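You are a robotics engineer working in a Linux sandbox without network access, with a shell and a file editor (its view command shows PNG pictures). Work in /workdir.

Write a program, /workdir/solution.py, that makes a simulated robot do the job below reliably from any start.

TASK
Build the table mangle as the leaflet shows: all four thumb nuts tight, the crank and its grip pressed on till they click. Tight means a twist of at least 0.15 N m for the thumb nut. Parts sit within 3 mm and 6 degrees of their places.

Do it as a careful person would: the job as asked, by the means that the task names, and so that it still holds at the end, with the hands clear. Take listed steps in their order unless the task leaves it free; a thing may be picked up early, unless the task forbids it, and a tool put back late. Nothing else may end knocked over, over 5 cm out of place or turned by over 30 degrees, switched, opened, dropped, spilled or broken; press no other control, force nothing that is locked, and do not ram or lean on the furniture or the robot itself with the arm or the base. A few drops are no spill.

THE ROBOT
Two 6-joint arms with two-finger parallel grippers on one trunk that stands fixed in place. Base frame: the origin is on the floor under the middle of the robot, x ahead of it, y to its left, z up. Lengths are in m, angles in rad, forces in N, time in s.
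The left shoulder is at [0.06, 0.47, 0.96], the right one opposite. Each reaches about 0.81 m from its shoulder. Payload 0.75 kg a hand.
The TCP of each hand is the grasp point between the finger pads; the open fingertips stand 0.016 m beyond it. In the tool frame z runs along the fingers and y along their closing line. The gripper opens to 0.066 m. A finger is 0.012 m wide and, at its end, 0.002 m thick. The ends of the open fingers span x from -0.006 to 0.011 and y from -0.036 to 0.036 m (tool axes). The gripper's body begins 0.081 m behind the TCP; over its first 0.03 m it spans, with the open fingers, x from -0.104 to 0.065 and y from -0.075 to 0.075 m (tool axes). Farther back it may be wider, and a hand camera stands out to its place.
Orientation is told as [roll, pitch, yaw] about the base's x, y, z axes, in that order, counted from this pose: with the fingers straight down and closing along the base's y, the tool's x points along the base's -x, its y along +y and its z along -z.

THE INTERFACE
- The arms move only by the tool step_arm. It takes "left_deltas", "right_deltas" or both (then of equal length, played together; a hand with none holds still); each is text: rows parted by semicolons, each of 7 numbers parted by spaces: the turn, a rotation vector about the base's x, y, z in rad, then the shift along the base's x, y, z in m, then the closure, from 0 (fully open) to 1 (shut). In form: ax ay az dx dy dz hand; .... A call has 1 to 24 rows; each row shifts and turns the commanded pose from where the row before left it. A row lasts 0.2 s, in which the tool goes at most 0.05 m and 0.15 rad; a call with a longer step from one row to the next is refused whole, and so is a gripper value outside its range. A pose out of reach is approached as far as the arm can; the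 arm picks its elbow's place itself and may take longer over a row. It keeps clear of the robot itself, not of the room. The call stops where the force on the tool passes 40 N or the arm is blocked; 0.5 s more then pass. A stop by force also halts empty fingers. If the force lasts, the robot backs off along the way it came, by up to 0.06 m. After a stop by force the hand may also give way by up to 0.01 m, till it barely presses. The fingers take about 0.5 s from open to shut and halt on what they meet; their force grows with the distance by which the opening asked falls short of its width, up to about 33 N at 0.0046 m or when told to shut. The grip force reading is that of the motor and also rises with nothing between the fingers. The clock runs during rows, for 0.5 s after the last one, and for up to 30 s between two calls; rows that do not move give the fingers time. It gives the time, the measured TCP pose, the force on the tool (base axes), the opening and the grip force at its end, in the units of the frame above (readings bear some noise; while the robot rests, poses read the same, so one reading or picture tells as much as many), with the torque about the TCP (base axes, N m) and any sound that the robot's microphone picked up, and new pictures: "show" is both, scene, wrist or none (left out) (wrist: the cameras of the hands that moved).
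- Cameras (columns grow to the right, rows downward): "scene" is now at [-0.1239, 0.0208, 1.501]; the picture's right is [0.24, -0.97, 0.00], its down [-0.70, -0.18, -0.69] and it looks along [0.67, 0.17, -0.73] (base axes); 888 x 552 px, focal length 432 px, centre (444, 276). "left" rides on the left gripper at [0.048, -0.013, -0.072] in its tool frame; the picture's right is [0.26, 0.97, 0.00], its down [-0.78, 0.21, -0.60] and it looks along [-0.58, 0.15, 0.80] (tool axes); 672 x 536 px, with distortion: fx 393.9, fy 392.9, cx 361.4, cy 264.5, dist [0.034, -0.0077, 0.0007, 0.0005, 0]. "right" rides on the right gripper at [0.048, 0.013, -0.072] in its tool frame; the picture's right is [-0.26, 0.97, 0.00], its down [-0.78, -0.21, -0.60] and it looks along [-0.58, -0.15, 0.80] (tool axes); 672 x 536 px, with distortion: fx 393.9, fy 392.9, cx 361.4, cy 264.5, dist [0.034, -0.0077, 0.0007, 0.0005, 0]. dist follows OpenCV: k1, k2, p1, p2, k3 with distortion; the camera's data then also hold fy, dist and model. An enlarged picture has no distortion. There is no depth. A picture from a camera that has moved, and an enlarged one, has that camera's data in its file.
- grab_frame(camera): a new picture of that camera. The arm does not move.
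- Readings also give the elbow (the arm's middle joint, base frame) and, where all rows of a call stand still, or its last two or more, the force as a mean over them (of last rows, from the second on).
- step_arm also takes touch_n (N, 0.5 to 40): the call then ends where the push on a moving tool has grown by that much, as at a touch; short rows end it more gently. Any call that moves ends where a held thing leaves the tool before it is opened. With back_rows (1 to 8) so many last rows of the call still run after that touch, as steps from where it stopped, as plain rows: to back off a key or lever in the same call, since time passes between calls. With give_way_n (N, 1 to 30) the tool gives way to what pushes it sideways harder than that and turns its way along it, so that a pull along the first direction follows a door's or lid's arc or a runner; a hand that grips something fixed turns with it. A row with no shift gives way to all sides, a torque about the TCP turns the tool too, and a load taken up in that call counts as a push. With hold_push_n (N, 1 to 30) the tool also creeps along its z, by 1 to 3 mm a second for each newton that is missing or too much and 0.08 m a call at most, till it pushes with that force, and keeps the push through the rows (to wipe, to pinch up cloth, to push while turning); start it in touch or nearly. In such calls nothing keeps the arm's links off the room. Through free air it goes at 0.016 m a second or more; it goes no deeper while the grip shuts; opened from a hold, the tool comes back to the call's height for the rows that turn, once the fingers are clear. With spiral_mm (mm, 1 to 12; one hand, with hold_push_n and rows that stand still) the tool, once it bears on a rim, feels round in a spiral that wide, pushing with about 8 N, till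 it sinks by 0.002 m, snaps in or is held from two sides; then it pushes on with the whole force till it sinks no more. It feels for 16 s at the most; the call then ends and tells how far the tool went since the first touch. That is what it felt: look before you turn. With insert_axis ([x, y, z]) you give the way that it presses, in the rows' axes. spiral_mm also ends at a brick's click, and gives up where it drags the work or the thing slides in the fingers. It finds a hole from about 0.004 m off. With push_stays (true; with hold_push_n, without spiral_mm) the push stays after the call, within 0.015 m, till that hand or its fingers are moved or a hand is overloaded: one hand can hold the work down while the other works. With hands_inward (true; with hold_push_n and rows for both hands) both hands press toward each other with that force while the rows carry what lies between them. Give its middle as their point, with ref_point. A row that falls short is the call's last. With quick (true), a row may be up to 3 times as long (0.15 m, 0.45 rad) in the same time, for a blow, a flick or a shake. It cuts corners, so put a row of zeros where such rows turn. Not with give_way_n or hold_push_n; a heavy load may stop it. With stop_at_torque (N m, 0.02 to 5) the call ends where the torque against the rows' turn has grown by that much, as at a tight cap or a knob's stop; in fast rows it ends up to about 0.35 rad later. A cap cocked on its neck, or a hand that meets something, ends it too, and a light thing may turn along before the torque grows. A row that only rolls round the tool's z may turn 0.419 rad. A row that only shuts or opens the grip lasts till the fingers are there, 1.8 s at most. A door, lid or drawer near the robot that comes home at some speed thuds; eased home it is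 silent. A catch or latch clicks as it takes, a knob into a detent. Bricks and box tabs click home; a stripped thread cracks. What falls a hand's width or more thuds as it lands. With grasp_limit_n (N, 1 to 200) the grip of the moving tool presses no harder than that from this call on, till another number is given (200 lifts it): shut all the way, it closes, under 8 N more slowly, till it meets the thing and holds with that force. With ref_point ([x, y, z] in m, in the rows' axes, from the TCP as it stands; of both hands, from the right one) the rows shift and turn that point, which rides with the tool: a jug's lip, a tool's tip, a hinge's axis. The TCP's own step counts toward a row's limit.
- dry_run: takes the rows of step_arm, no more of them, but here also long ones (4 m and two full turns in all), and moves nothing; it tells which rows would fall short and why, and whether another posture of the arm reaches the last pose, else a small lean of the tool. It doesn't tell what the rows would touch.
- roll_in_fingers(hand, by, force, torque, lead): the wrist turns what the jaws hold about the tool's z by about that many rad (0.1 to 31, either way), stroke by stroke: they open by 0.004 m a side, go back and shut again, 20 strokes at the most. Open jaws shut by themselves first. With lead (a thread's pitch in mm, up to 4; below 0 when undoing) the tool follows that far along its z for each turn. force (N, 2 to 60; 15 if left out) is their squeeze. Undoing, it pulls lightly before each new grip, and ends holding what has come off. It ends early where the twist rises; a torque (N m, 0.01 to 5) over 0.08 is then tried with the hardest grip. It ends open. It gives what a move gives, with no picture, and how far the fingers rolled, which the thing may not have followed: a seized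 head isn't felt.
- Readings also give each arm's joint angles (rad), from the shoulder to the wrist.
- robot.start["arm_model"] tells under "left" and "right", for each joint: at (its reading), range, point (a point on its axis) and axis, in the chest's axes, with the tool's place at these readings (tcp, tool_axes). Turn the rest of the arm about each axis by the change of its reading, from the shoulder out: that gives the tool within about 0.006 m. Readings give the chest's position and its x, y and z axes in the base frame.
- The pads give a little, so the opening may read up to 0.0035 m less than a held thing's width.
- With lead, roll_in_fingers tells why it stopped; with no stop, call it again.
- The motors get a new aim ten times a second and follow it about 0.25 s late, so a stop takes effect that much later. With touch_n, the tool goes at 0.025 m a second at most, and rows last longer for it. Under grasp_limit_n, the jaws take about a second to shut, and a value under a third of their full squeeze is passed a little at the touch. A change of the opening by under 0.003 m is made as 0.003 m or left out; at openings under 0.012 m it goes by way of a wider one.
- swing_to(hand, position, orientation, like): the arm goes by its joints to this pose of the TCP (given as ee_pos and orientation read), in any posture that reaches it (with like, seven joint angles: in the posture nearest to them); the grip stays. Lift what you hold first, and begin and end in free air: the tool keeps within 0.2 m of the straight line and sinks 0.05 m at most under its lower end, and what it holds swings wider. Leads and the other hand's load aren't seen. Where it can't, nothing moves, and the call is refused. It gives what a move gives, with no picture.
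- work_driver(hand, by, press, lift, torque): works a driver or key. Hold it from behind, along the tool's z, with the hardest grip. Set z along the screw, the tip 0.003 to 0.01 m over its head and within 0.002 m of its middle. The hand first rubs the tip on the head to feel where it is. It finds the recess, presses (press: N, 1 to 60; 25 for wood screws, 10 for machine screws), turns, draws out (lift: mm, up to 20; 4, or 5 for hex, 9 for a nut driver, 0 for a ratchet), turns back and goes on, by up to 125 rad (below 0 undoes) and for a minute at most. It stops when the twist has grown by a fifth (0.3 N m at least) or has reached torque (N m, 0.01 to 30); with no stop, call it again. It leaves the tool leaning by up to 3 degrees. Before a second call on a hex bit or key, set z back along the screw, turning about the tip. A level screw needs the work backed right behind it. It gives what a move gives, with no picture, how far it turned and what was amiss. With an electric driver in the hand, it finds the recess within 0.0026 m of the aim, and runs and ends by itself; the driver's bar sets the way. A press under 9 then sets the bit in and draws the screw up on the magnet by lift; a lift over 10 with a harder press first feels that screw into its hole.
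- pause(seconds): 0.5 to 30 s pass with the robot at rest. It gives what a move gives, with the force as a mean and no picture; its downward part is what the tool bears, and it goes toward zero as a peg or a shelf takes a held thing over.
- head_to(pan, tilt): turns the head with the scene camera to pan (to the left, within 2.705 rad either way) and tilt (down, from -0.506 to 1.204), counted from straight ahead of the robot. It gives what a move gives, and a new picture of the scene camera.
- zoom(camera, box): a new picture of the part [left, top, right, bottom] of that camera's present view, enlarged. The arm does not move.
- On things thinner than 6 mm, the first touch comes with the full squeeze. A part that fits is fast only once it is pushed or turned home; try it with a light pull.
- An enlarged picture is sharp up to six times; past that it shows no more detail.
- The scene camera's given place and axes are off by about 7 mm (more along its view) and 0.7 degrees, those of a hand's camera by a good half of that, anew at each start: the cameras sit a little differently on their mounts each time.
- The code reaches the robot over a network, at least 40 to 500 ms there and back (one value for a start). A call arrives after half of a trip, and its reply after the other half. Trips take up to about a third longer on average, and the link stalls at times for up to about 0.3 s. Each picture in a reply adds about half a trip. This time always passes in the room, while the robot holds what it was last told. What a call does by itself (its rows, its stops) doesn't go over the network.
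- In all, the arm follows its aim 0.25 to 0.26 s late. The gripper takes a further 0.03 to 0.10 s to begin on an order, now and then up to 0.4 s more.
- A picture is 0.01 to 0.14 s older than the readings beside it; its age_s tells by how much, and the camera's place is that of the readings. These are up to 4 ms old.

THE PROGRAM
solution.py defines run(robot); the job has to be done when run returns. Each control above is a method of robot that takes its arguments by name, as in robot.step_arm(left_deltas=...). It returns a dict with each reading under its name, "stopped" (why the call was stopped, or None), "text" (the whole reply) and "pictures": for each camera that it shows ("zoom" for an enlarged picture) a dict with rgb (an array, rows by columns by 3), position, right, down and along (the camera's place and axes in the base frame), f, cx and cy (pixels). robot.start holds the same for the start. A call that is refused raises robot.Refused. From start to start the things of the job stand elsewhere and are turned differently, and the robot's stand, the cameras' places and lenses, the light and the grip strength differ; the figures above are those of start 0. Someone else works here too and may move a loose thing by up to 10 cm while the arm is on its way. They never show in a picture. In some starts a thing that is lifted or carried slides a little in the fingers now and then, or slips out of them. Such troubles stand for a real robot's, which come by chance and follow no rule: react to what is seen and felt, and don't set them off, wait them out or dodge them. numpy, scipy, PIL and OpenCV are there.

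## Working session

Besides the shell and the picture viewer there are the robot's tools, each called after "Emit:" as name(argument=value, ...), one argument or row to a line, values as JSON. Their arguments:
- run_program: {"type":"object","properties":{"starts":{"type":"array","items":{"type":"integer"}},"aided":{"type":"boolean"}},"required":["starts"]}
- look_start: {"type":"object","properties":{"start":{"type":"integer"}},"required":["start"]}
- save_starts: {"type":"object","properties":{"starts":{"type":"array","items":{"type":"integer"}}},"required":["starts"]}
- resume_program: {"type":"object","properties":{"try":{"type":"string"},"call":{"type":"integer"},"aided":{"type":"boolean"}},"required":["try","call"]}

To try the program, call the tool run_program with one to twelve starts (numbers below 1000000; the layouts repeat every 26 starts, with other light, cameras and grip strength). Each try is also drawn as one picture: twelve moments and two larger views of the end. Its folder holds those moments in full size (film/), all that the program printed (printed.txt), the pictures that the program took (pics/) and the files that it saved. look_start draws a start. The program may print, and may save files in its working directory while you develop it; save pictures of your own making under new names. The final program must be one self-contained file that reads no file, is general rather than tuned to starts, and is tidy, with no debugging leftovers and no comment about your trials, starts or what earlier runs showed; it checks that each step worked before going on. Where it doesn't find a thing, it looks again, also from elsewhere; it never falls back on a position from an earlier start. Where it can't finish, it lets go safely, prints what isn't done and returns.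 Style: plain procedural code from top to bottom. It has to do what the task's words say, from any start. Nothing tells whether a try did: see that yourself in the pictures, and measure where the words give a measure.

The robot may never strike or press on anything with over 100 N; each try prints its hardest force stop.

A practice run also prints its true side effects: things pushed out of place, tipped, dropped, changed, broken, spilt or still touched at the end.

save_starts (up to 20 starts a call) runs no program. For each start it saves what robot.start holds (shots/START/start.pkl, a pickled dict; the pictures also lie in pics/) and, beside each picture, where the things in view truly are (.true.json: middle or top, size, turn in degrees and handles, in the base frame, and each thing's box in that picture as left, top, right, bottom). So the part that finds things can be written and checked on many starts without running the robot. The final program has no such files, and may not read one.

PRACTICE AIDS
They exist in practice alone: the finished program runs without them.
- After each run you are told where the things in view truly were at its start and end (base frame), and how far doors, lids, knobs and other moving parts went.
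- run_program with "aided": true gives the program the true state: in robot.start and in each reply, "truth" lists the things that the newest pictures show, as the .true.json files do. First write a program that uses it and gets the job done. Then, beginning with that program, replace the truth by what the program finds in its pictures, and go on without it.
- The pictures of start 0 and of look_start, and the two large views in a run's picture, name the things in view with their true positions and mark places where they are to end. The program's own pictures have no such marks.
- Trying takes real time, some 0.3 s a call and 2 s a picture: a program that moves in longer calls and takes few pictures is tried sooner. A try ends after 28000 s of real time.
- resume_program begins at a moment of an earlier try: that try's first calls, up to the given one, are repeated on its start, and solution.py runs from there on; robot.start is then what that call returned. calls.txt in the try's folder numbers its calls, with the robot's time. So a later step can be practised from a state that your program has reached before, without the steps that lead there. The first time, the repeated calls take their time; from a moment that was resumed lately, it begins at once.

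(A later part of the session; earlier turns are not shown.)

```bash
cd /workdir && cat src/80_handle.py src/83_nuts.py src/84_crank.py
```

```text
# ---------------------------------------------------------------- taking and leaving parts

def obstacles_for(cell, hand):
    return without(cell["things"], hand["held"]) + screens_of(cell)[:3]


def forget(cell, part):
    cell["things"] = without(cell["things"], part)


def confirm(cell, hand, part):
    """Looks at a loose part from close by. False if it doesn't lie as it was thought to."""
    before = part["pose"]
    part["cov"] = LEANING if part["leaning"] else RESTING
    view = look(cell, hand, [part])
    if view is None:
        return False
    screens = screens_of(cell, hand) + fixed_fingers(hand)
    if part["shape"]["radius"] < 0.05:
        others = without(cell["things"], part) + screens
        view = with_masks(view, others)
        rating = fitted([view], part, others)["rating"]
        for rival in identify(view, part["name"], project(view, middle_of(part))[0], others, rating < 0.45)[:1]:
            if rival["rating"] > max(0.3, rating + (0.12 if part.get("studied") else 0.04)) and gap_to(rival, [t for t in others if t["name"] in KINDS], MM) > -3 * MM:
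                part.update(pose=rival["pose"], leaning=rival["leaning"], cov=LEANING if rival["leaning"] else RESTING, score=1.0, studied=False)
                rating = rival["rating"]
        part.update(rating=rating, score=part["score"] * (rating > 0.2))
    if part["score"] < 0.3:
        forget(cell, part)
        find_parts(cell, [view], screens)
        return False
    return norm(middle_of(part) - carry(before, part["shape"]["middle"])) < 8 * MM and norm(turn_vector(part["pose"][:3, :3] @ before[:3, :3].T)) < 12 * DEG


def pinched(hand, part, grasp):
    """The part's pose in the tool's frame once the fingers have centred and squared it."""
    T = inverse(tool(hand)) @ part["pose"]
    middle, line, axis = carry(T @ grasp, TIP), T[:3, :3] @ grasp[:3, 1], T[:3, :3] @ KINDS[part["name"]].get("axis", grasp[:3, 1])
    squared = turn_between(axis, unit(axis * [1, 0, 1])) if abs(axis[1]) < 0.5 else turn_between(line, Y)
    return nudge(np.r_[0, -middle[1], 0, turn_vector(squared)], middle) @ T


def holds(hand):
    return hand["width"] > max(0.6 * hand["pinch"] - 2 * MM, 0.4 * MM) or hand["pinch"] < 4 * MM


def let_go(cell, hand, width):
    part = hand["held"]
    relax(cell, hand)
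    if part:
        hand["held"], part["rides"] = None, False
    set_fingers(cell, hand, width)


def withdraw(cell, hand, distance=HOVER):
    glide(cell, hand, backed(tool(hand), 12 * MM), 5 * MM)
    glide(cell, hand, backed(tool(hand), distance - 12 * MM), 12 * MM)


def reach_for(cell, hand, part, grasp, width):
    """Brings the open fingers round a part. False if the part isn't as it was thought to be."""
    park(cell, other_hand(cell, hand))
    set_fingers(cell, hand, OPENING)
    for _ in range(2):
        q = reachable(hand, backed(part["pose"] @ grasp, HOVER))
        if q is None or not travel(cell, hand, q):
            return False
        if norm(rig_of(hand)["cov"].diagonal()[:3]) < (9 * MM) ** 2:
            break
        look(cell, hand)
    if not (look(cell, hand, [part]) if part.get("mounted") or part.pop("astray", False) else confirm(cell, hand, part)):
        return False
    opening, room = opening_for(hand, part["pose"] @ grasp, width, obstacles_for(cell, hand))
    if room < 0.5 * MM:
        return False
    set_fingers(cell, hand, opening)
    for distance in (16 * MM, 0):
        glide(cell, hand, backed(part["pose"] @ grasp, distance), 6 * MM)
        for _ in range(3):
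            if not look(cell, hand, [part]) or part["score"] < 0.25 and part["count"] > 30:
                withdraw(cell, hand, HOVER - distance)
                return False
            goal, loose = backed(part["pose"] @ grasp, distance), tool(hand)[:3, 2] if distance else tool(hand)[:3, 1] * 0.5
            miss = norm(misfit(hand, goal, TIP, 0.02, loose)[1])
            if miss > 1.0 * MM:
                settle(cell, hand, goal, 0.8 * MM, TIP, 0.02, loose)
            if miss < 3 * MM:
                break
    return True


def pick(cell, part, route):
    """Takes a part as the route says and lifts it. False if that didn't work."""
    hand, grasp, width = route["hand"], route["grasp"], route["width"]
    part.setdefault("failed", []).append((grasp, list(cell["hands"]).index(hand["side"])))
    if not reach_for(cell, hand, part, grasp, width):
        return False
    opening = hand["width"]
    hand.update(pinch=width, grasp=pinched(hand, part, grasp))
    set_fingers(cell, hand, 0.0)
    if not holds(hand) or hand["width"] > width + 3 * MM:
        let_go(cell, hand, opening)
        withdraw(cell, hand)
        return False
    R = block_diag(*[tool(hand)[:3, :3]] * 2)
    hand["held"] = part
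    if not part["leaning"] and middle_of(part)[2] < 0.08 and lift_for(cell, part) <= HOVER:
        part["lay"] = part["pose"]
    part.update(rides=True, failed=[], leaning=False, best=0.6, cov=R @ spread((1.2, 0.5, 1.2), (2.5, 3, 1.5)) @ R.T)
    carry_along(hand)
    glide(cell, hand, pose(lift_for(cell, part) * Z) @ tool(hand), 6 * MM)
    return still_held(cell, hand)


def still_held(cell, hand, focus=()):
    """Looks at what the hand holds. If it has slipped out, the hand opens and the part counts as missing."""
    part = hand["held"]
    part["cov"] = part["cov"] + slip_of(hand, 0.7, 1.2)
    if holds(hand):
        look(cell, hand, focus)
        if holds(hand) and (hand["pinch"] > 4 * MM or part.get("score", 1) > 0.25):
            return True
    hand["held"] = None
    forget(cell, part)
    set_fingers(cell, hand, min(OPENING, hand["pinch"] + 10 * MM))
    return False


def put_down(cell, hand, rest):
    """Leaves the held part at a resting pose."""
    part = hand["held"]

    def target(height):
        return pose(height * Z) @ rest @ inverse(hand["grasp"])

    q = reachable(hand, target(HOVER))
    if q is None or not travel(cell, hand, q) or not still_held(cell, hand):
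        return
    glide(cell, hand, target(8 * MM))
    if not still_held(cell, hand):
        return
    settle(cell, hand, target(5 * MM), 1.5 * MM)
    glide(cell, hand, target(-1.5 * MM), 3 * MM, contact=True)
    opening = opening_for(hand, tool(hand), hand["pinch"], obstacles_for(cell, hand))[0]
    let_go(cell, hand, opening)
    part.update(pose=pose((middle_of(part) - carry(rest, part["shape"]["middle"])) * [1, 1, 0]) @ rest, cov=RESTING, rating=1.0)
    withdraw(cell, hand)


def set_aside(cell, hand):
    """Lowers the held part onto a free spot, if need be just as it hangs, and lets go."""
    part, obstacles = hand["held"], obstacles_for(cell, hand)
    rests = [lowered(part["name"], yaw @ part["pose"][:3, :3], place) for place in free_spots(cell, part, obstacles) for yaw in spins(Z, 12)]
    rests = [pose(height * MM * Z) @ T for height in (0, 5, 12) for T in rests + resting_poses(cell, part, obstacles)]
    for rest in rests:
        T = rest @ inverse(hand["grasp"])
        if hand["held"] and posture_cost(hand, pose(HOVER * Z) @ T, 0) < NEVER and room_at(hand, T, hand["pinch"] + 6 * MM, obstacles) > LEAST_ROOM:
            put_down(cell, hand, rest)
    part.update(leaning=True, studied=False)


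# ---------------------------------------------------------------- turning the thumb nuts

PITCH = 1.0 * MM
NUT_WIDTH = 21.6 * MM
NUT_OPENING = 29.5 * MM
NUT_SEAT = 167.3 * MM
NUT_POINT = np.array([2.8, 0, 16]) * MM
ORBIT = 0.3
ROLL_FRICTION = 0.05
TIGHT = 0.18


def around_nut(nut, R):
    """The tool's pose, turned by R, that has the nut between the fingertips. Leaning, they reach higher and farther."""
    return pose(carry(nut["pose"], (13.5 + 6 * R[2, 2]) * MM * Z) + 1.5 * MM * R[:, 2] * [1, 1, 0] - R @ NUT_POINT, R)


def orbit(cell, hand, nut, angle, sink=0.0):
    """Swings the tool clockwise round a nut's axis."""
    centre = middle_of(nut)
    return glide(cell, hand, pose(-sink * Z) @ about(centre, -angle * nut["pose"][:3, 2]) @ tool(hand), 6 * MM, centre, contact=True)


def turning_stance(cell, nut):
    """The hand that turns a nut, and its orientation: as upright as its reach allows."""
    obstacles, options = without(cell["things"], nut) + screens_of(cell)[:3], []
    for hand in cell["hands"].values():
        outward = unit((middle_of(nut) - hand["shoulder"]) * [1, 1, 0])
        for lean in np.arange(0, 64, 3) * DEG:
            for yaw in np.arange(-60, 61, 15) * DEG:
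                R = turn(yaw * Z) @ turn(np.cross(outward, Z) * lean) @ turn_between(X, outward) @ FINGERS_DOWN
                poses = np.array([around_nut(nut, turn(angle * Z) @ R) for angle in (-ORBIT, 0, ORBIT)])
                options.append((posture_cost(hand, poses, 0).max() + 8 * lean + 0.3 * abs(yaw), hand, R, poses))
    for room in (2 * MM, LEAST_ROOM):
        for cost, hand, R, poses in sorted(options, key=lambda option: option[0]):
            if cost < NEVER and all(room_at(hand, T, NUT_OPENING, obstacles) > room for T in poses):
                return hand, R
    return None, None


def swing_room(cell, hand, nut, R):
    """How far the wrist may roll each way with the fingertips staying on the nut's rim."""
    obstacles = without(obstacles_for(cell, hand), nut)
    for swing in np.arange(0.8, 0.25, -0.05):
        poses = [around_nut(nut, R) @ pose(R=turn(share * swing * Z)) for share in (-1, -0.5, 0.5, 1)]
        if all(abs(T[2, 1]) < 0.22 and room_at(hand, T, NUT_OPENING, obstacles) > 1.5 * MM for T in poses):
            return swing
    return 0.25


def watch_nut(cell, hand, nut):
    """How high the nut stands over its seat, or None if the pictures don't show it on its stud."""
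    for _ in range(2):
        nut["cov"] = spread((0.7, 0.7, 1.5), 1.5)
        if look(cell, hand, [nut]) and nut["score"] > 0.3:
            return nut["pose"][2, 3] - NUT_SEAT
    return None


def spin(cell, hand, nut, R, drop):
    """Spins a nut down its thread by about so much, in quick strokes of the wrist with a light grip."""
    loose, light = closure_for(NUT_OPENING), closure_for(NUT_WIDTH - 3 * MM)
    swing = swing_room(cell, hand, nut, R)
    strokes = 2 if swing > 0.41 else 3
    rolls, closures = zip(*([(-swing, loose), (-swing, light), (swing, light), (swing, light), (swing, loose)] * strokes + [(0, loose)]))
    gain = strokes * 2 * swing * -R[2, 2] / (2 * np.pi) * PITCH
    for _ in range(int(drop / gain + 0.8)):
        settle(cell, hand, around_nut(nut, R), 1.8 * MM, NUT_POINT, 0.01, 0.5 * Z)
        send(cell, hand, [hand["aim"] + [0, 0, 0, 0, 0, hand["sign"] * roll] for roll in rolls], closures, quick=True)
        nut["pose"] = pose(-0.8 * min(gain, max(nut["pose"][2, 3] - NUT_SEAT, 0)) * Z) @ nut["pose"]


def wrench(cell, hand, nut, R, least):
    """One stroke round the nut's own axis with the hardest grip, of at least so many steps. Gives the twist that it took."""
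    start, twist = around_nut(nut, turn(ORBIT * Z) @ R) @ pose(-0.8 * MM * X), 0.0
    glide(cell, hand, start, 10 * MM, middle_of(nut))
    settle(cell, hand, start, 1.4 * MM, NUT_POINT, 0.01, 0.5 * Z)
    set_fingers(cell, hand, 0.0)
    for count in range(4):
        if hand["width"] > NUT_WIDTH - 2.5 * MM and (count < least or twist < TIGHT):
            orbit(cell, hand, nut, ORBIT / 2)
            twist = max(twist, (-hand["wrench"][3:] @ hand["read"][:3, 2] - ROLL_FRICTION) / -R[2, 2])
    let_go(cell, hand, NUT_OPENING)
    return twist


def screw_on(cell, nut):
    """Spins a nut that stands on its stud down till it stops, then tightens it. False if that doesn't work."""
    hand, R = turning_stance(cell, nut)
    nut["cov"] = spread((0.7, 0.7, 1.2), 1.5)
    if hand is None or not reach_for(cell, hand, nut, inverse(nut["pose"]) @ around_nut(nut, R), NUT_WIDTH):
        return False
    set_fingers(cell, hand, NUT_OPENING)
    height, stalls, tight = nut["pose"][2, 3] - NUT_SEAT, 0, False
    while not tight and stalls < 5 and height is not None:
        drop = np.clip(height, 0.8 * MM, 2 * MM)
        spin(cell, hand, nut, R, drop)
        before, height = height, watch_nut(cell, hand, nut)
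        if height is not None and before - height < 0.4 * drop:
            stalls += 1
            if height < 3.5 * MM:
                first = wrench(cell, hand, nut, R, 4)
                tight = first > TIGHT / 2 and wrench(cell, hand, nut, R, 1) > TIGHT and (first > TIGHT or wrench(cell, hand, nut, R, 1) > TIGHT)
                glide(cell, hand, around_nut(nut, R), 10 * MM, middle_of(nut))
    withdraw(cell, hand)
    nut["tight"] = tight
    return tight


# ---------------------------------------------------------------- the crank's swing

def play_of(thing):
    """The covariance of a mounted thing's step. The crank may also swing round its hub."""
    if thing["name"] != "crank":
        return 25 * BASE_DRIFT if thing["name"] == "base" else spread((0.5, 0.5, 0.2), 0.4)
    axis = thing["pose"][:3, 1]
    swing = np.r_[np.cross(axis, middle_of(thing) - thing["pose"][:3, 3]), axis] * 3 * DEG
    return spread((0.5, 1.2, 0.5), 0.5) + np.outer(swing, swing)


def crank_seat(cell):
    """The crank's pose on the drive roller, its arm hanging straight down."""
    roller_pose = cell["mounted"]["drive roller", 0]["pose"]
    return pose(carry(roller_pose, -115 * MM * Y), turn_between(Y, roller_pose[:3, 1]))


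def swing_of(crank):
    return np.arctan2(crank["pose"][0, 2], crank["pose"][2, 2])


def swung(crank, angle):
    """The crank, turned on round its hub by an angle."""
    crank = dict(crank, pose=crank["pose"] @ pose(R=turn(angle * Y)))
    return dict(crank, cov=play_of(crank))


def find_swing(cell, hand, crank, reach=48):
    """Finds from the head and from a hand how the mounted crank stands, having swung by up to reach degrees."""
    views = [dict(mangle_view(cell, (-180, -20)), screens=bodies(hand, T=tool(hand))[2:])]
    views += filter(None, [look(cell, hand)])
    others = without(cell["things"], crank) + screens_of(cell, hand) + bodies(hand, T=tool(hand))[:2]
    hanging, last = dict(crank, pose=crank_seat(cell)), swing_of(crank)
    fits = [match(views, [swung(hanging, last + angle)], others, None, (6, 4), gap=4.0) for angle in np.arange(-reach, reach, 4) * DEG]
    fit = max(fits, key=lambda fit: fit["counts"][0] * (fit["score"] - 0.2) - 0.3 * fit["strain"] + 2 * np.cos(swing_of(fit["things"][0]) - last))
    crank.update(pose=fit["things"][0]["pose"], cov=fit["covs"][1] + 0.1 * play_of(fit["things"][0]), score=fit["score"])


def side_stances():
    """Orientations of the tool whose fingers close across the rollers' axis, and how far each tilts along that axis."""
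    return [(turn(lean * Y) @ turn(tilt * X) @ turn(side * np.pi / 2 * Z) @ FINGERS_DOWN, tilt, side)
            for lean, tilt, side in product(np.arange(-70, 61, 5) * DEG, np.arange(0, 85, 7) * DEG, BOTH)]


def crank_stance(cell, crank, handle, width):
    """A hand, the crank's poses along its arc toward the bottom, and the tool's poses that carry its handle there."""
    obstacles, swing = without(cell["things"], crank) + screens_of(cell)[:3], swing_of(crank)
    for part_way, room in ((1, 2.5 * MM), (0.5, 2.5 * MM), (1, MM), (0.5, MM), (0.25, MM)):
        stages, options = [swung(crank, -share * swing) for share in np.linspace(0, part_way, 3 + int(part_way * abs(swing) / 0.1))], []
        for hand, (R, tilt, side) in product(cell["hands"].values(), side_stances()):
            poses = np.array([pose(carry(stage["pose"], handle) + R @ (4 * MM * Z - TIP), R) for stage in stages])
            options.append((posture_cost(hand, np.r_[poses, backed(poses[[0, -1]], HOVER)], 0).max() + abs(tilt - 0.5) - 0.3 * side, hand, poses))
        for cost, hand, poses in sorted(options, key=lambda option: option[0]):
            if cost < NEVER and all(room_at(hand, T, width + 8 * MM, obstacles + [stage]) > room for T, stage in zip(poses, stages)):
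                return hand, stages, poses
    return None, None, None


def hang_crank(cell, tolerance):
    """Turns the crank by its pin, or by its grip, till its arm points straight down. False if it doesn't get there."""
    crank = cell["mounted"]["crank", 0]
    handle, width = ((PIN - 26 * Y) * MM, 22 * MM) if ("grip", 0) in cell["mounted"] else ((PIN - 17 * Y) * MM, 7.8 * MM)
    for _ in range(5):
        hand, stages, poses = crank_stance(cell, crank, handle, width) if abs(swing_of(crank)) > tolerance else (None, None, None)
        if hand is None:
            break
        crank["cov"] = play_of(crank)
        if reach_for(cell, hand, crank, inverse(crank["pose"]) @ poses[0], width):
            opening, start = hand["width"], carry(crank["pose"], handle)
            angles = np.linspace(0, swing_of(stages[-1]) - swing_of(crank), len(stages))[1:]
            set_fingers(cell, hand, width - 3 * MM)
            arc = [pose(carry(swung(crank, angle)["pose"], handle) - start) @ tool(hand) for angle in angles]
            trace(cell, hand, arc, contact=True)
            settle(cell, hand, arc[-1], 0.8 * MM, TIP, 0.005, Y)
            let_go(cell, hand, opening)
            crank.update(swung(crank, angles[-1]))
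            withdraw(cell, hand)
        find_swing(cell, hand, crank, 180 if abs(swing_of(crank)) > 30 * DEG else 48)
    return abs(swing_of(crank)) <= tolerance


# ---------------------------------------------------------------- pressing the crank and its grip home

# In mm: the middle of each one's outer face, and how wide the fingers stand to press on it, clear of the crank's bore.
FACES = {"crank": (np.array([0, -22, 0]), 13), "grip": (np.array([0, -40, 0]), 4)}


def on_face(part, R, gap):
    """The tool's pose, turned by R, that has its fingertips so far off a part's outer face."""
    leading = TIP + 5 * MM * X * np.clip(4 * R[1, 0], -1, 1)
    return pose(carry(part["pose"], FACES[part["name"]][0] * MM - gap * Y) - R @ leading, R)


def pressing_stance(cell, part):
    """The hand that presses on a part's outer face, and its orientation: as nearly along the axis as its reach allows."""
    obstacles, width, options = without(cell["things"], part) + screens_of(cell)[:3], FACES[part["name"]][1] * MM, []
    for hand, (R, tilt, _) in product(cell["hands"].values(), side_stances()):
        poses = np.array([on_face(part, R, gap * MM) for gap in (-12, 5, 30)])
        options.append((posture_cost(hand, poses, 0).max() - 4 * np.sin(tilt), hand, R, poses))
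    for cost, hand, R, poses in sorted(options, key=lambda option: option[0]):
        if cost < NEVER / 2 and room_at(hand, poses[1], width, [part]) > 3.5 * MM and all(room_at(hand, T, width, obstacles) > 3 * MM for T in poses[1:]):
            return hand, R
    return None, None


def hold_down(cell, hand):
    """Sets a hand's fingertips on the top bar and presses, so that the mangle can't slide."""
    bar, obstacles = cell["mounted"]["top bar", 0], obstacles_for(cell, hand)
    point = middle_of(bar) + np.array([0, -35 * hand["sign"], 13]) * MM
    poses = [pose(point - R @ TIP, R) for R, tilt, _ in side_stances() if tilt == 0]
    for T in sorted(poses, key=lambda T: posture_cost(hand, pose(HOVER * Z) @ T, 0)):
        if posture_cost(hand, np.array([T, pose(HOVER * Z) @ T]), 0).max() < NEVER and room_at(hand, pose(10 * MM * Z) @ T, 0, obstacles) > 3 * MM:
            set_fingers(cell, hand, 0.0)
            if travel(cell, hand, reachable(hand, pose(HOVER * Z) @ T)) and look(cell, hand):
                glide(cell, hand, pose(8 * MM * Z) @ T)
                settle(cell, hand, pose(6 * MM * Z) @ T, 1.5 * MM)
                glide(cell, hand, T, 3 * MM, contact=True)
                push(cell, hand, -18 * Z, point)
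            return


def press(cell, hand, way, point, forces):
    """Presses a point of the tool against the way out of a seat, harder and harder, till the part clicks or gives way too far."""
    start = tool(hand)[:3, 3]
    for force in forces:
        if "snap" in cell["sounds"] or (start - tool(hand)[:3, 3]) @ way > 22 * MM or not push(cell, hand, -force * way, carry(tool(hand), point)):
            break
    relax(cell, hand)


def press_home(cell, part, attempts):
    """Presses a part that sits on its pin home with the fingertips. If it resists, the other hand holds the mangle down."""
    for attempt in range(attempts):
        hand, R = pressing_stance(cell, part) if "snap" not in cell["sounds"] else (None, None)
        if hand is None:
            break
        helper, way = other_hand(cell, hand), -part["pose"][:3, 1]
        park(cell, helper)
        set_fingers(cell, hand, FACES[part["name"]][1] * MM)
        travel(cell, hand, reachable(hand, on_face(part, R, 30 * MM)))
        if attempt:
            hold_down(cell, helper)
        for gap in (30, 12, 4, 4):
            glide(cell, hand, on_face(part, R, gap * MM), 6 * MM)
            look(cell, hand, [part])
        settle(cell, hand, on_face(part, R, 3 * MM), 0.8 * MM, TIP, 0.01, way)
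        glide(cell, hand, on_face(part, R, -2 * MM), 2.5 * MM, contact=True)
        press(cell, hand, way, TIP, (range(6, 40, 4), (8, 16, 24, 40), (10, 18, 50))[attempt])
        glide(cell, hand, pose(way * 30 * MM) @ tool(hand), 6 * MM)
        if attempt:
            relax(cell, helper)
            glide(cell, helper, pose(HOVER * Z) @ tool(helper))
        find_swing(cell, hand, cell["mounted"].get(("crank", 0), part))
    return "snap" in cell["sounds"]
```

```bash
cd /workdir && cat src/85_mount.py src/99_run.py src/devtail.py; cat w21.py
```

```text
# ---------------------------------------------------------------- the leaflet's steps

# The part, the side (and the stud) it goes to, and the parts that guide it.
STEPS = (
    [("drip pan", 0, [("base", 0)])]
    + [("frame", side, [("base", 0)]) for side in BOTH]
    + [("lower bearing", side, [("frame", side)]) for side in BOTH]
    + [(name, 0, [("frame", -1), ("frame", 1)]) for name in ("drive roller", "top roller")]
    + [("upper bearing", side, [("frame", side)]) for side in BOTH]
    + [("buffer", side, [("frame", side), ("upper bearing", side)]) for side in BOTH]
    + [("top bar", 0, [("frame", -1), ("frame", 1)])]
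    + [("thumb nut", (side, stud), [("frame", side), ("top bar", 0)]) for stud in (1, -1) for side in BOTH]
    + [("crank", 0, [("drive roller", 0)]), ("grip", 0, [("crank", 0)])])

# In mm: how high a part sits on the frames, how far over its seat it enters its guides, where it is
# lined up anew on the way in, and how far over its seat it may be let go, the hand having no room lower down.
HEIGHTS = {"lower bearing": 36, "drive roller": 59.9, "top roller": 99.9, "upper bearing": 101.1, "buffer": 123.9, "top bar": 143}
DEPTHS = {"drip pan": 20, "frame": 20, "lower bearing": 107, "drive roller": 91, "top roller": 51, "upper bearing": 42, "buffer": 19,
          "top bar": 15, "thumb nut": 7.2, "crank": 18, "grip": 24.3}
HALTS = {"drip pan": [8], "drive roller": [24], "buffer": [11.5]}
SHORTS = {"lower bearing": (36, 44, 54, 0), "upper bearing": (0, 9, 13, 18), "thumb nut": (5.5,), "drip pan": (3,), "top roller": (3,)}
# These have play in their seats, so they are lined up once more just before they are let go.
CENTRED = ("drip pan", "top roller")
PINCH_FORCES = (4, 8, 12)


def seat_of(cell, step):
    """Where a step's part belongs, going by the parts that guide it, and the way out of that seat."""
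    name, place, guides = step
    poses = [cell["mounted"][guide]["pose"] for guide in guides]
    if name in ("drip pan", "frame"):
        return poses[0] @ spot(0, 95 * place, 16.2), Z
    if name == "thumb nut":
        return poses[0] @ spot(24 * place[1], 0, 150.8), poses[0][:3, 2]
    if name == "crank":
        return crank_seat(cell), -poses[0][:3, 1]
    if name == "grip":
        return pose(carry(poses[0], PIN * MM), turn_between(Y, poses[0][:3, 1])), -poses[0][:3, 1]
    if place:
        return poses[0] @ spot(0, 0, HEIGHTS[name]), poses[0][:3, 2]
    right, left = (carry(T, 145 * MM * Z) for T in poses)
    return pose((right + left) / 2 * [1, 1, 0] + (16.2 + HEIGHTS[name]) * MM * Z, turn_between(Y, unit((left - right) * [1, 1, 0]))), Z


def goals_of(cell, step):
    """The poses in which a step's part may be let go. The crank may go on at a swing, but only held by its hub."""
    name, depth = step[0], DEPTHS[step[0]]
    seat, way = seat_of(cell, step)
    turns = KINDS[name]["same"] + ([turn(np.pi * Z) @ R for R in KINDS[name]["same"]] if name == "top roller" else [])
    turns = [(R, 0) for R in turns] + [(turn(side * swing * DEG * Y), 1 + swing / 120) for side in BOTH for swing in range(15, 140, 15) if name == "crank"]
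    return [{"pose": pose(way * short * MM) @ seat @ pose(R=R), "way": way, "travel": (depth - short + 25) * MM, "cost": cost + 0.04 * short,
             "short": short * MM, "turn": pose(R=R), "width": 20 * MM * (name == "crank")} for R, cost in turns for short in SHORTS.get(name, [0])]


def height_over(cell, step, part):
    seat, way = seat_of(cell, step)
    return (part["pose"][:3, 3] - seat[:3, 3]) @ way


def aim_for(cell, hand, step, goal, height):
    """The tool's pose that puts the held part so high over its seat."""
    seat, way = seat_of(cell, step)
    return pose(way * height + goal.get("dither", 0)) @ seat @ goal["turn"] @ inverse(hand["grasp"])


def guides_of(cell, step):
    return [cell["mounted"][guide] for guide in step[2]]


def line_up(cell, hand, step, goal, height, tolerance, attempts):
    """Brings the held part in line with its seat, so high over it. False if the part is lost."""
    lever = np.clip(hand["held"]["shape"]["radius"], 0.03, 0.1)
    for attempt in range(attempts):
        target, mouth, way = aim_for(cell, hand, step, goal, height), hand["grasp"][:3, 3], seat_of(cell, step)[1]
        if norm(misfit(hand, target, mouth, lever, way)[1]) < tolerance + attempt * 0.12 * MM + 0.004 * lever:
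            break
        settle(cell, hand, target, 0.8 * tolerance + 0.003 * lever, mouth, lever, way)
        if not still_held(cell, hand, guides_of(cell, step)):
            return False
    return True


def offer(cell, hand, step, goal):
    """Brings the held part to just outside its seat's mouth. False if the part is lost."""
    for gap, tolerance in ((12, 4), (3, 0.6)):
        height = (DEPTHS[step[0]] + gap) * MM
        glide(cell, hand, aim_for(cell, hand, step, goal, height), 6 * MM)
        if not still_held(cell, hand, guides_of(cell, step)) or not line_up(cell, hand, step, goal, height, tolerance * MM, 6):
            return False
    return True


def off_line(cell, step, part):
    """How far the part's mouth lies to the side of the way into its seat."""
    seat, way = seat_of(cell, step)
    return norm(np.cross(part["pose"][:3, 3] - seat[:3, 3], way))


def rub(cell, hand, step, goal, height, radius):
    """Circles the held part round its aim while it bears lightly on a rim, so that it finds the mouth."""
    way, T = seat_of(cell, step)[1], aim_for(cell, hand, step, goal, height)
    shifts = [turn(way * 4 * np.pi * share) @ unit(np.cross(way, X)) * radius * min(1, 3 * share, 8 - 8 * share) for share in np.linspace(0, 1, 21)]
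    trace(cell, hand, [pose(shift) @ T for shift in shifts], contact=True)


def slide_to(cell, hand, step, goal, height):
    """Slides the held part in to a height. Where it catches, it is circled, or eased off and tried a little to one side."""
    part, way = hand["held"], seat_of(cell, step)[1]
    pace = 2.5 * MM if height > (DEPTHS[step[0]] - 8) * MM or step[0] in PUSH_FITS else 5 * MM
    for attempt in range(4):
        now = height_over(cell, step, part)
        if attempt % 2:
            rub(cell, hand, step, goal, now - 2.5 * MM, (1 + 0.5 * attempt) * MM)
        elif attempt:
            goal["tries"] = goal.get("tries", 0) + 1
            goal["dither"] = turn(way * 2.4 * goal["tries"]) @ unit(np.cross(way, X)) * min(0.4 * goal["tries"], 1.2) * MM
            glide(cell, hand, pose(way * 3 * MM) @ tool(hand), 2.5 * MM, contact=True)
            if not still_held(cell, hand, guides_of(cell, step)) or not line_up(cell, hand, step, goal, now + 2.5 * MM, 0.6 * MM, 3):
                return False
        glide(cell, hand, aim_for(cell, hand, step, goal, max(height, now - 10 * MM) - attempt * MM if attempt else height), pace, contact=True)
        if attempt and height_over(cell, step, part) < now - 6 * MM and now - 10 * MM > height:
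            glide(cell, hand, aim_for(cell, hand, step, goal, height), pace, contact=True)
        relax(cell, hand)
        if not still_held(cell, hand, guides_of(cell, step)):
            return False
        in_line = off_line(cell, step, part) < (1.3 if step[0] == "thumb nut" else 4.5) * MM
        if height_over(cell, step, part) < height + 4 * MM and in_line or "snap" in cell["sounds"]:
            return True
    return False


def slide_in(cell, hand, step, goal):
    """Slides the held part from its seat's mouth to where it is to be let go. False if it catches."""
    name, halts = step[0], [halt * MM for halt in HALTS.get(step[0], [])]
    entry, end = (DEPTHS[name] - 10, MM) if name in PUSH_FITS else (DEPTHS[name] - 7, goal["short"] - 1.5 * MM * (name not in CENTRED))
    for height in [h for h in [entry * MM] + halts if h > end] + [end]:
        if not slide_to(cell, hand, step, goal, height):
            return bool(hand["held"]) and name in PUSH_FITS + ("buffer",) and height_over(cell, step, hand["held"]) < (6 if name == "buffer" else 9) * MM
        if height in halts and not line_up(cell, hand, step, goal, height, 0.9 * MM, 2):
            return False
    if name == "thumb nut":
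        orbit(cell, hand, hand["held"], 0.7, MM)
    if name in PUSH_FITS:
        press(cell, hand, seat_of(cell, step)[1], hand["grasp"][:3, 3], PINCH_FORCES)
    return name not in CENTRED or line_up(cell, hand, step, goal, end, 0.45 * MM, 6)


def insert(cell, hand, step, goal):
    """Takes the held part to its seat and into it. False if it is lost or doesn't go in."""
    part, guides, depth = hand["held"], guides_of(cell, step), DEPTHS[step[0]]
    cell["sounds"] = ""
    for guide in guides:
        guide["cov"] = play_of(guide)
    q = reachable(hand, aim_for(cell, hand, step, goal, (depth + 25) * MM))
    if q is None or not travel(cell, hand, q) or not still_held(cell, hand, guides):
        return False
    for attempt in range(2):
        if step[0] == "grip" and attempt:
            find_swing(cell, hand, guides[0])
        if not offer(cell, hand, step, goal):
            return False
        if slide_in(cell, hand, step, goal):
            return True
        if hand["held"]:
            glide(cell, hand, pose(seat_of(cell, step)[1] * ((depth + 12) * MM - height_over(cell, step, part))) @ tool(hand), 5 * MM)
        if not hand["held"] or not still_held(cell, hand, guides):
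            return False
    return False


def misplacement(cell, step, part):
    """The shift and the angle between a part and its seat."""
    seat, name = seat_of(cell, step)[0], step[0]
    seat = seat @ pose(R=turn(swing_of(part) * Y)) if name == "crank" else seat
    turns = [np.eye(3)] + [turn(np.pi * Z)] * (name == "top roller")
    return middle_of(part) - carry(seat, part["shape"]["middle"]), min(turn_apart(name, part["pose"][:3, :3], seat[:3, :3] @ R) for R in turns)


def seated(cell, step, part):
    """Whether a part that was let go sits well enough to go on. Pan and top roller have play, and are to lie in its middle."""
    (shift, angle), name = misplacement(cell, step, part), step[0]
    part["checks"] = part.get("checks", 0) + 1
    if name == "thumb nut":
        return norm(shift[:2]) < 2.5 * MM and shift[2] < 9 * MM and angle < 10 * DEG
    if name == "buffer":
        shift[2] = max(0.0, shift[2] - 4 * MM)
    if name in CENTRED and part["checks"] < 5 and (norm(shift[:2]) > 2.3 * MM if name == "drip pan" else abs(shift[1]) > 1.4 * MM):
        return False
    return name in PUSH_FITS or (norm(shift) < 2.5 * MM and angle < 5 * DEG if part["checks"] < 3 else norm(shift) < 4.5 * MM and angle < 8 * DEG)


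def find_in_seat(cell, hand, step, part):
    """Finds where on its way into the seat a part that was let go has stopped. False if the pictures don't show it there."""
    if part["name"] == "crank":
        find_swing(cell, hand, part, 180)
        return part["score"] > 0.25
    view, way = look(cell, hand, [part]), seat_of(cell, step)[1]
    if view and part["score"] < 0.5:
        others = without(cell["things"], part) + bodies(hand, T=tool(hand))[:2]
        fits = [search(view, [dict(part, pose=pose(way * height * MM) @ part["pose"])], others) for height in np.arange(4, DEPTHS[step[0]] + 4, 4)]
        best = max(fits, key=lambda fit: fit["score"])
        if best["score"] > max(0.45, part["score"] + 0.15):
            part.update(pose=best["things"][0]["pose"], score=best["score"])
    if part["name"] in LONG_PARTS or view is None or part["score"] < 0.35:
        inspect(cell, [part])
    return part["score"] > 0.25


def fit_part(cell, hand, step, goal):
    """Puts the held part into its seat, lets go and checks how it sits."""
    part, name = hand["held"], step[0]
    if not insert(cell, hand, step, goal):
        return False
    let_go(cell, hand, opening_for(hand, tool(hand), hand["pinch"], obstacles_for(cell, hand))[0])
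    seat, way = seat_of(cell, step)
    if name in CENTRED:
        part.update(pose=pose(misplacement(cell, step, part)[0] * [1, 1, 0]) @ seat, cov=spread((1.2, 1.5, 1), 0.8))
    elif name == "crank":
        part.update(swung(dict(part, pose=seat), swing_of(part)))
    else:
        part.update(pose=pose(way * 6 * MM * (name == "thumb nut")) @ seat, cov=spread(0.8, 0.8) + np.pad(np.outer(way, way), (0, 3)) * (2 * MM) ** 2)
    part["mounted"] = name in PUSH_FITS
    withdraw(cell, hand)
    found = find_in_seat(cell, hand, step, part)
    if name in PUSH_FITS:
        part["clicked"] = press_home(cell, part, 3 if found else 1)
    if not found and not part.get("clicked"):
        forget(cell, part)
        return False
    part["mounted"] = seated(cell, step, part)
    if part["mounted"] and name == "thumb nut" and not screw_on(cell, part) and not screw_on(cell, part):
        part["mounted"] = height_over(cell, step, part) < 4.8 * MM
    if part["mounted"]:
        part["cov"] = play_of(part)
        cell["mounted"][step[:2]] = part
    part["astray"] = not part["mounted"]
    return part["mounted"]


def is_doubtful(part):
    """Whether a loose part needs a closer look: it leans, showed poorly, or has eluded the fingers again and again."""
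    misses = len(part.get("failed", []))
    if misses >= part.get("patience", 2):
        part.update(patience=misses + 2, studied=False, rating=0.0)
    return not part.get("studied") and not part.get("astray") and (part["leaning"] or part["rating"] < (0.4 if part["shape"]["radius"] < 0.05 else 0.3))


def do_step(cell, step):
    """Fetches a step's part and mounts it, trying again where something goes amiss."""
    name, setbacks = step[0], 0
    if name == "grip":
        hang_crank(cell, 10 * DEG)
    for _ in range(30):
        holder = next((hand for hand in cell["hands"].values() if hand["held"]), None)
        if not loose_parts(cell, name):
            search_bench(cell, name)
        parts = [holder["held"]] if holder else [part for part in loose_parts(cell, name) if part.get("astray")] or loose_parts(cell, name)
        routes = [(route, part) for part in parts for route in [plan(cell, part, goals_of(cell, step))] if route]
        route, part = min(routes, key=lambda option: option[0]["cost"] + option[1]["leaning"], default=(None, None))
        doubtful = [] if holder else [part for part in ([part] if route else parts) if is_doubtful(part)]
        if doubtful:
            study(cell, doubtful[0])
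        elif route and not holder:
            pick(cell, part, route)
        elif route and "turn" not in route["stop"]:
            put_down(cell, holder, route["stop"]["pose"])
        elif route and fit_part(cell, holder, step, route["stop"]):
            return True
        else:
            setbacks += 1
            if setbacks > 5:
                break
            if holder and holder["held"] and (not route or setbacks == 3):
                set_aside(cell, holder)
            elif not route and parts:
                study(cell, parts[setbacks % len(parts)])
    return False


def finish(cell):
    """Hangs the crank, goes back to nuts that didn't get tight and looks the mangle over. Gives what is amiss."""
    crank, parts = cell["mounted"]["crank", 0], [cell["mounted"][step[:2]] for step in STEPS[:-1]]
    forget(cell, cell["mounted"]["grip", 0])
    crank["shape"] = SHAPES["crank with grip"]
    find_swing(cell, min(cell["hands"].values(), key=lambda hand: norm(tool(hand)[:3, 3] - middle_of(crank))), crank)
    amiss = ["the crank doesn't hang down"] * (not hang_crank(cell, 3 * DEG))
    amiss += ["the %s didn't click" % name for name in PUSH_FITS if not cell["mounted"][name, 0]["clicked"]]
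    amiss += ["a thumb nut isn't tight" for nut in parts if not nut.get("tight", True) and not screw_on(cell, nut)]
    inspect(cell, parts)
    for step, part in zip(STEPS, parts):
        shift, angle = misplacement(cell, step, part)
        amiss += ["the %s seems to sit off its place" % step[0]] * bool(norm(shift) > 3 * MM or angle > 6 * DEG)
    return amiss


def run(robot):
    cell = set_up(robot)
    if cell is None:
        print("Not done: the bench wasn't found, so nothing is mounted.")
        return
    for index, step in enumerate(STEPS):
        if not do_step(cell, step):
            amiss = ["the %s isn't mounted" % later[0] for later in STEPS[index:]]
            break
    else:
        amiss = finish(cell)
    for hand in cell["hands"].values():
        if hand["held"]:
            set_aside(cell, hand)
        park(cell, hand)
    print("Not done: %s." % "; ".join(amiss) if amiss else "The mangle is built.")


# ================= DEV ONLY =================
import pickle, time, traceback, copy
from PIL import Image, ImageDraw
np.set_printoptions(precision=1, suppress=True, linewidth=220)
DEV = {"calls": 0, "time": 0, "depth": 0, "moves": [], "n": 0, "last": None, "t0": time.time()}
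def dlog(*a):
    with open("log.txt", "a") as f: print("%4d %4.0f %s" % (DEV["calls"], DEV["time"], " " * DEV["depth"]), *a, file=f)
class Counted:
    def __init__(s, robot): s.r, s.start, s.Refused = robot, robot.start, robot.Refused
    def __getattr__(s, name):
        def call(**kw):
            if time.time() - DEV["t0"] > DEV_CAP: raise RuntimeError("time cap")
            r = getattr(s.r, name)(**kw); DEV["calls"] += 1; DEV["time"] = r.get("time", DEV["time"]); DEV["last"] = r
            if r.get("stopped"): dlog("STOPPED", name, r["stopped"])
            extra = [l for l in r.get("text", "").split("\n") if l and not l.startswith(("time", "left", "right", "chest", "head pan", "stopped", "stops so far"))]
            if extra and name not in ("grab_frame", "zoom"): dlog("TEXT", name, " | ".join(extra)[:400])
            return r
        return call
def strip(cell):
    shapes = {id(v): k for k, v in SHAPES.items()}
    class P(pickle.Pickler):
        def persistent_id(s, o): return shapes.get(id(o)) if isinstance(o, dict) else "robot" if isinstance(o, Counted) else None
    return P
def dsave(cell, tag, **more):
    with open("ck_%04d_%s.pkl" % (DEV["calls"], tag), "wb") as f: strip(cell)(f).dump(dict(more, cell=cell, calls=DEV["calls"]))
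def dload(path, robot=None):
    class U(pickle.Unpickler):
        def persistent_load(s, k): return robot if k == "robot" else SHAPES[k]
    return U(open(path, "rb")).load()
def mm(v): return np.round(np.asarray(v) * 1000, 1)
def pstr(T): return "%s %s" % (mm(T[:3, 3]), np.round(turn_vector(T[:3, :3]) / DEG, 1))
def wrap(name, before=None, after=None):
    inner = globals()[name]
    def outer(*a, **k):
        c = before(*a, **k) if before else None
        DEV["depth"] += 1; t = time.process_time()
        try: r = inner(*a, **k)
        finally: DEV["depth"] -= 1
        if after: after(r, c, time.process_time() - t, *a, **k)
        return r
    globals()[name] = outer
def draw(view, things, others, name):
    im = Image.fromarray(view["rgb"]); d = ImageDraw.Draw(im); pts, _, _, own = visible_edges(view, things, others, 5.0)
    for (u, v), o in zip(project(view, pts)[0], own): d.point([(u + .5, v + .5), (u + 1.5, v + .5)], fill=(255, 0, 255) if things[o].get("rides") else (0, 255, 255))
    im.save(name, quality=88)
def _look(r, c, t, cell, hand, focus=()):
    if r is None: return dlog("look", hand["side"], "LOST")
    s = step_of(tool(hand) @ inverse(c[0]), c[0][:3, 3]); held = hand["held"]; txt = ""
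    if held:
        g = step_of(hand["grasp"] @ inverse(c[1]), carry(c[1], held["shape"]["middle"])); txt = "| held %.2f/%d %s %s" % (held["score"], held["count"], mm(g[:3]), g[3:] / DEG)
    for f, p in zip(focus, c[2]):
        g = step_of(f["pose"] @ inverse(p), middle_of(f)); txt += " | %s %.2f/%d %s %s" % (f["name"][:9], f["score"], f["count"], mm(g[:3]), g[3:] / DEG)
    dlog("look", hand["side"][0], "%.1fs" % t, mm(s[:3]), s[3:] / DEG, txt)
    os.makedirs("ov", exist_ok=True); draw(r, cell["things"] + bodies(hand, T=tool(hand))[:2], screens_of(cell, hand), "ov/%04d.jpg" % DEV["calls"])
def _prelook(cell, hand, focus):
    os.makedirs("lk", exist_ok=True)
    with open("lk/%04d.pkl" % (DEV["calls"] + 1), "wb") as f: strip(cell)(f).dump(dict(cell=cell, hand=hand, focus=focus))
wrap("pressing_stance", None, lambda r, c, t, cell, part: dlog("stance", r[0] and (r[0]["side"], np.round(r[1][:, 2] * 10), np.round(r[1][:, 0] * 10))))
wrap("look", lambda cell, hand, focus=(): (_prelook(cell, hand, focus) or tool(hand), hand.get("grasp"), [f["pose"] for f in focus]), _look)
def _follow(r, c, t, cell, hand, path, contact=False, again=2):
    DEV["moves"].append(dict(c, side=hand["side"], path=np.array(path), end=hand["q"].copy(), contact=contact, call=DEV["calls"], read=hand["read"], held=hand["held"] and hand["held"]["name"]))
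    A, B = links(hand, path[-1])[2], links(hand, hand["q"])[2]
    if len(path) > 1 or contact: dlog("move", hand["side"][0], len(path), "by", mm(A[:3, 3] - links(hand, c["q"])[2][:3, 3]), "miss", mm(B[:3, 3] - A[:3, 3]), "F", r[hand["side"] + "_contact_force"], "C" * contact)
wrap("follow", lambda cell, hand, *a, **k: dict(q=hand["q"].copy(), aim=hand["aim"].copy(), way=hand["way"].copy(), fr=friction_of(hand, hand["q"])), _follow)
wrap("settle", lambda cell, hand, goal, tol, point=TIP, lever=0.03, loose=Z: (DEV["calls"], misfit(hand, goal, point, lever, loose)[1]), lambda r, c, t, *a, **k: dlog("settle", mm(c[1]), "->", mm(r), "in", DEV["calls"] - c[0]))
wrap("plan", None, lambda r, c, t, cell, part, goals: dlog("plan", part["name"], pstr(part["pose"]), "%.1fs" % t, r and "%s cost %.1f n%d w%.0f z@pick %s z@stop %s %s" % (
    r["hand"]["side"], r["cost"], r["stretches"], r["width"] * 1000, np.round((part["pose"] @ r["grasp"])[:3, 2] * 10), np.round((r["stop"]["pose"] @ r["grasp"])[:3, 2] * 10), "goal" if "turn" in r["stop"] else mm(r["stop"]["pose"][:3, 3]))))
def _found(r, c, t, cell, *a):
    things = cell["things"]
    for x in things[c:]: dlog("found", x["name"], pstr(x["pose"]), "r%.2f" % x["rating"], "lean" * x["leaning"])
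    dlog("find %.1fs missing" % t, missing(things))
wrap("find_parts", lambda cell, *a: len(cell["things"]), _found)
wrap("set_fingers", None, lambda r, c, t, cell, hand, w, **k: dlog("fingers", mm(w), "->", mm(hand["width"]), r[hand["side"] + "_gripper_force"]))
wrap("calibrate_mount", lambda cell, hand: hand["mount"], lambda r, c, t, cell, hand: dlog("mount", r, pstr(inverse(c) @ hand["mount"])))
for _n in DEV_TRACE:
    wrap(_n, (lambda n: lambda *a, **k: dlog(n.upper()))(_n), (lambda n: lambda r, c, t, *a, **k: dlog(n, "=", r if not isinstance(r, dict) else "dict") if r is not None else None)(_n))
wrap("seated", None, lambda r, c, t, cell, step, part: dlog("seated", r, pstr(part["pose"]), "seat", pstr(seat_of(cell, step)[0])))
wrap("watch_nut", None, lambda r, c, t, cell, hand, nut: dlog("watch", r and mm(r), "in tool", mm(carry(inverse(tool(hand)) @ nut["pose"], 7.5 * MM * Z))))
wrap("wrench", None, lambda r, c, t, *a: dlog("wrench %.2f" % r))
wrap("orbit", None, lambda r, c, t, cell, hand, *a: dlog("orbit tw %.2f w %.1f" % (-hand["wrench"][3:] @ hand["read"][:3, 2], hand["width"] * 1000), np.round(hand["wrench"][:3])))
wrap("turning_stance", None, lambda r, c, t, cell, nut: dlog("stance", r[0] and (r[0]["side"], round(np.degrees(np.arccos(-r[1][2, 2]))))))
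wrap("push", None, lambda r, c, t, cell, hand, f, p: dlog("push %.0f" % norm(f), mm(tool(hand)[:3, 3]), np.round(hand["wrench"][:3]), cell["sounds"]))
wrap("slide_to", None, lambda r, c, t, cell, hand, step, goal, h: dlog("slide_to", mm(h), r, hand["held"] and mm((inverse(seat_of(cell, step)[0]) @ hand["held"]["pose"])[:3, 3])))
wrap("inspect", lambda cell, parts: [p["pose"] for p in parts], lambda r, c, t, cell, parts: [dlog("inspect", p["name"], "%.2f" % p["score"], mm(middle_of(p) - carry(T, p["shape"]["middle"])), "at", mm(middle_of(p))) for p, T in zip(parts, c)])
def _swing(r, c, t, cell, hand, crank, *a):
    dlog("swing %.1f -> %.1f %.2f %.1fs" % (c, swing_of(crank) / DEG, crank["score"], t), "hub", mm(crank["pose"][:3, 3]), "base", pstr(cell["mounted"]["base", 0]["pose"]))
    draw(DEV["head"], cell["things"], screens_of(cell), "ov/%04d.jpg" % (DEV["calls"] - 1))
wrap("find_swing", lambda cell, hand, crank, *a: swing_of(crank) / DEG, _swing)
wrap("mangle_view", None, lambda r, c, t, *a: DEV.update(head=r))
wrap("rub", None, lambda r, c, t, cell, hand, step, *a: dlog("rub", mm((inverse(seat_of(cell, step)[0]) @ hand["held"]["pose"])[:3, 3])))
def run(robot):
    robot = Counted(robot); first = 0; cell = None
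    try:
        if DEV_RESUME:
            ck = dload(DEV_RESUME, robot); cell, first, DEV["calls"] = ck["cell"], ck["index"], ck["calls"]; cell.setdefault("sounds", ""); cell.setdefault("blanks", []); cell["mounted"].setdefault(("base", 0), cell["things"][2])
        else:
            cell = set_up(robot)
        dlog("origin", mm(cell["origin"]))
        if DEV_SCRIPT: return exec(open("/workdir/" + DEV_SCRIPT).read(), dict(globals(), cell=cell, robot=robot))
        for index in range(first, min(DEV_LAST, len(STEPS))):
            if index in DEV_SKIP: continue
            dsave(cell, "s%02d" % index, index=index); DEV["index"] = index; dlog("=== STEP", index, STEPS[index][:2], "real %.0f cpu %.0f" % (time.time() - DEV["t0"], time.process_time()))
            if not do_step(cell, STEPS[index]):
                print("Not done from", index, STEPS[index][:2]); break
        else:
            dsave(cell, "s%02d" % (index + 1), index=index + 1)
            if index + 1 == len(STEPS): print("AMISS", finish(cell))
        if not any(hand["held"] for hand in cell["hands"].values()):
            for hand in cell["hands"].values(): park(cell, hand)
    except Exception as e:
        dlog(traceback.format_exc()); print("CRASH", repr(e)[:200])
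    finally:
        dlog("END real %.0f cpu %.0f" % (time.time() - DEV["t0"], time.process_time())); pickle.dump(DEV["moves"], open("moves.pkl", "wb"))
        if cell: dsave(cell, "end", index=DEV.get("index", 0))
from dv import *
from w4 import DXY
import copy
S=pickle.load(open('scenes.pkl','rb'))
d,c0=ck('029_start105','s00'); 
S[1]=[(t['name'],t['pose'],t['leaning']) for t in c0['cell']['things'][3:]]
S[24]=S[12]
def make(s):
    d,c=ck('029_start105','s00'); cell=c['cell']; B=np.array([.4576+DXY[s][0],.15+DXY[s][1],.75]); cell['origin']=B; cell['chest']=np.array([0,0,.96])
    for h in cell['hands'].values():
        h['shoulder']=np.array([.06,-.47*h['sign'],.96])-B+(h['shoulder']+c0['cell']['origin']-[.06,-.47*h['sign'],.96])*[0,0,1]; h['error']=np.zeros(18); h['q']=PARKED[h['side']].copy(); h['read']=links(h,h['q'])[2]; h['width']=OPENING
    th=[thing_at(n,np.eye(4)) for n in('board','holders','base')]; cell['mounted']={('base',0):th[2]}
    cell['things']=th+[thing_at(n,P,leaning=l,cov=RESTING) for n,P,l in S[s]]
    return cell
if __name__=='__main__':
  last=int(os.environ.get('LAST',18)); only=os.environ.get('ONLY')
  for s in [int(a) for a in sys.argv[1:]] or sorted(S):
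    cell=make(s); out=[]; t0=time.time()
    for i,step in enumerate(STEPS[:last]):
        parts=loose_parts(cell,step[0]); part=None; txt=''; t=time.time()
        if not parts: out.append('%d:MISSING'%i); part=thing_at(step[0],np.eye(4)); cell['things'].append(part)
        elif only and str(i) not in only.split(','): part=parts[0]
        else:
          for rep in range(4):
            routes=[(r,p) for p in ([part] if part else parts) for r in [V['plan'].__closure__[2].cell_contents(cell,p,goals_of(cell,step)) if 0 else plan(cell,p,goals_of(cell,step))] if r]
            if not routes: txt+='NONE'; part=part or parts[0]; break
            r,part=min(routes,key=lambda o:o[0]['cost']+o[1]['leaning'])
            if rep==0: txt+='%.0f'%r['cost']
            txt+=r['hand']['side'][0]
            if 'turn' in r['stop']: break
            part['pose']=r['stop']['pose']; part['leaning']=False
          out.append('%d:%s%s'%(i,txt,'(%.0fs)'%(time.time()-t) if time.time()-t>6 else ''))
        part.update(pose=seat_of(cell,step)[0],mounted=True); cell['mounted'][step[:2]]=part
    print(s,' '.join(out),'%.0fs'%(time.time()-t0),flush=True)
```

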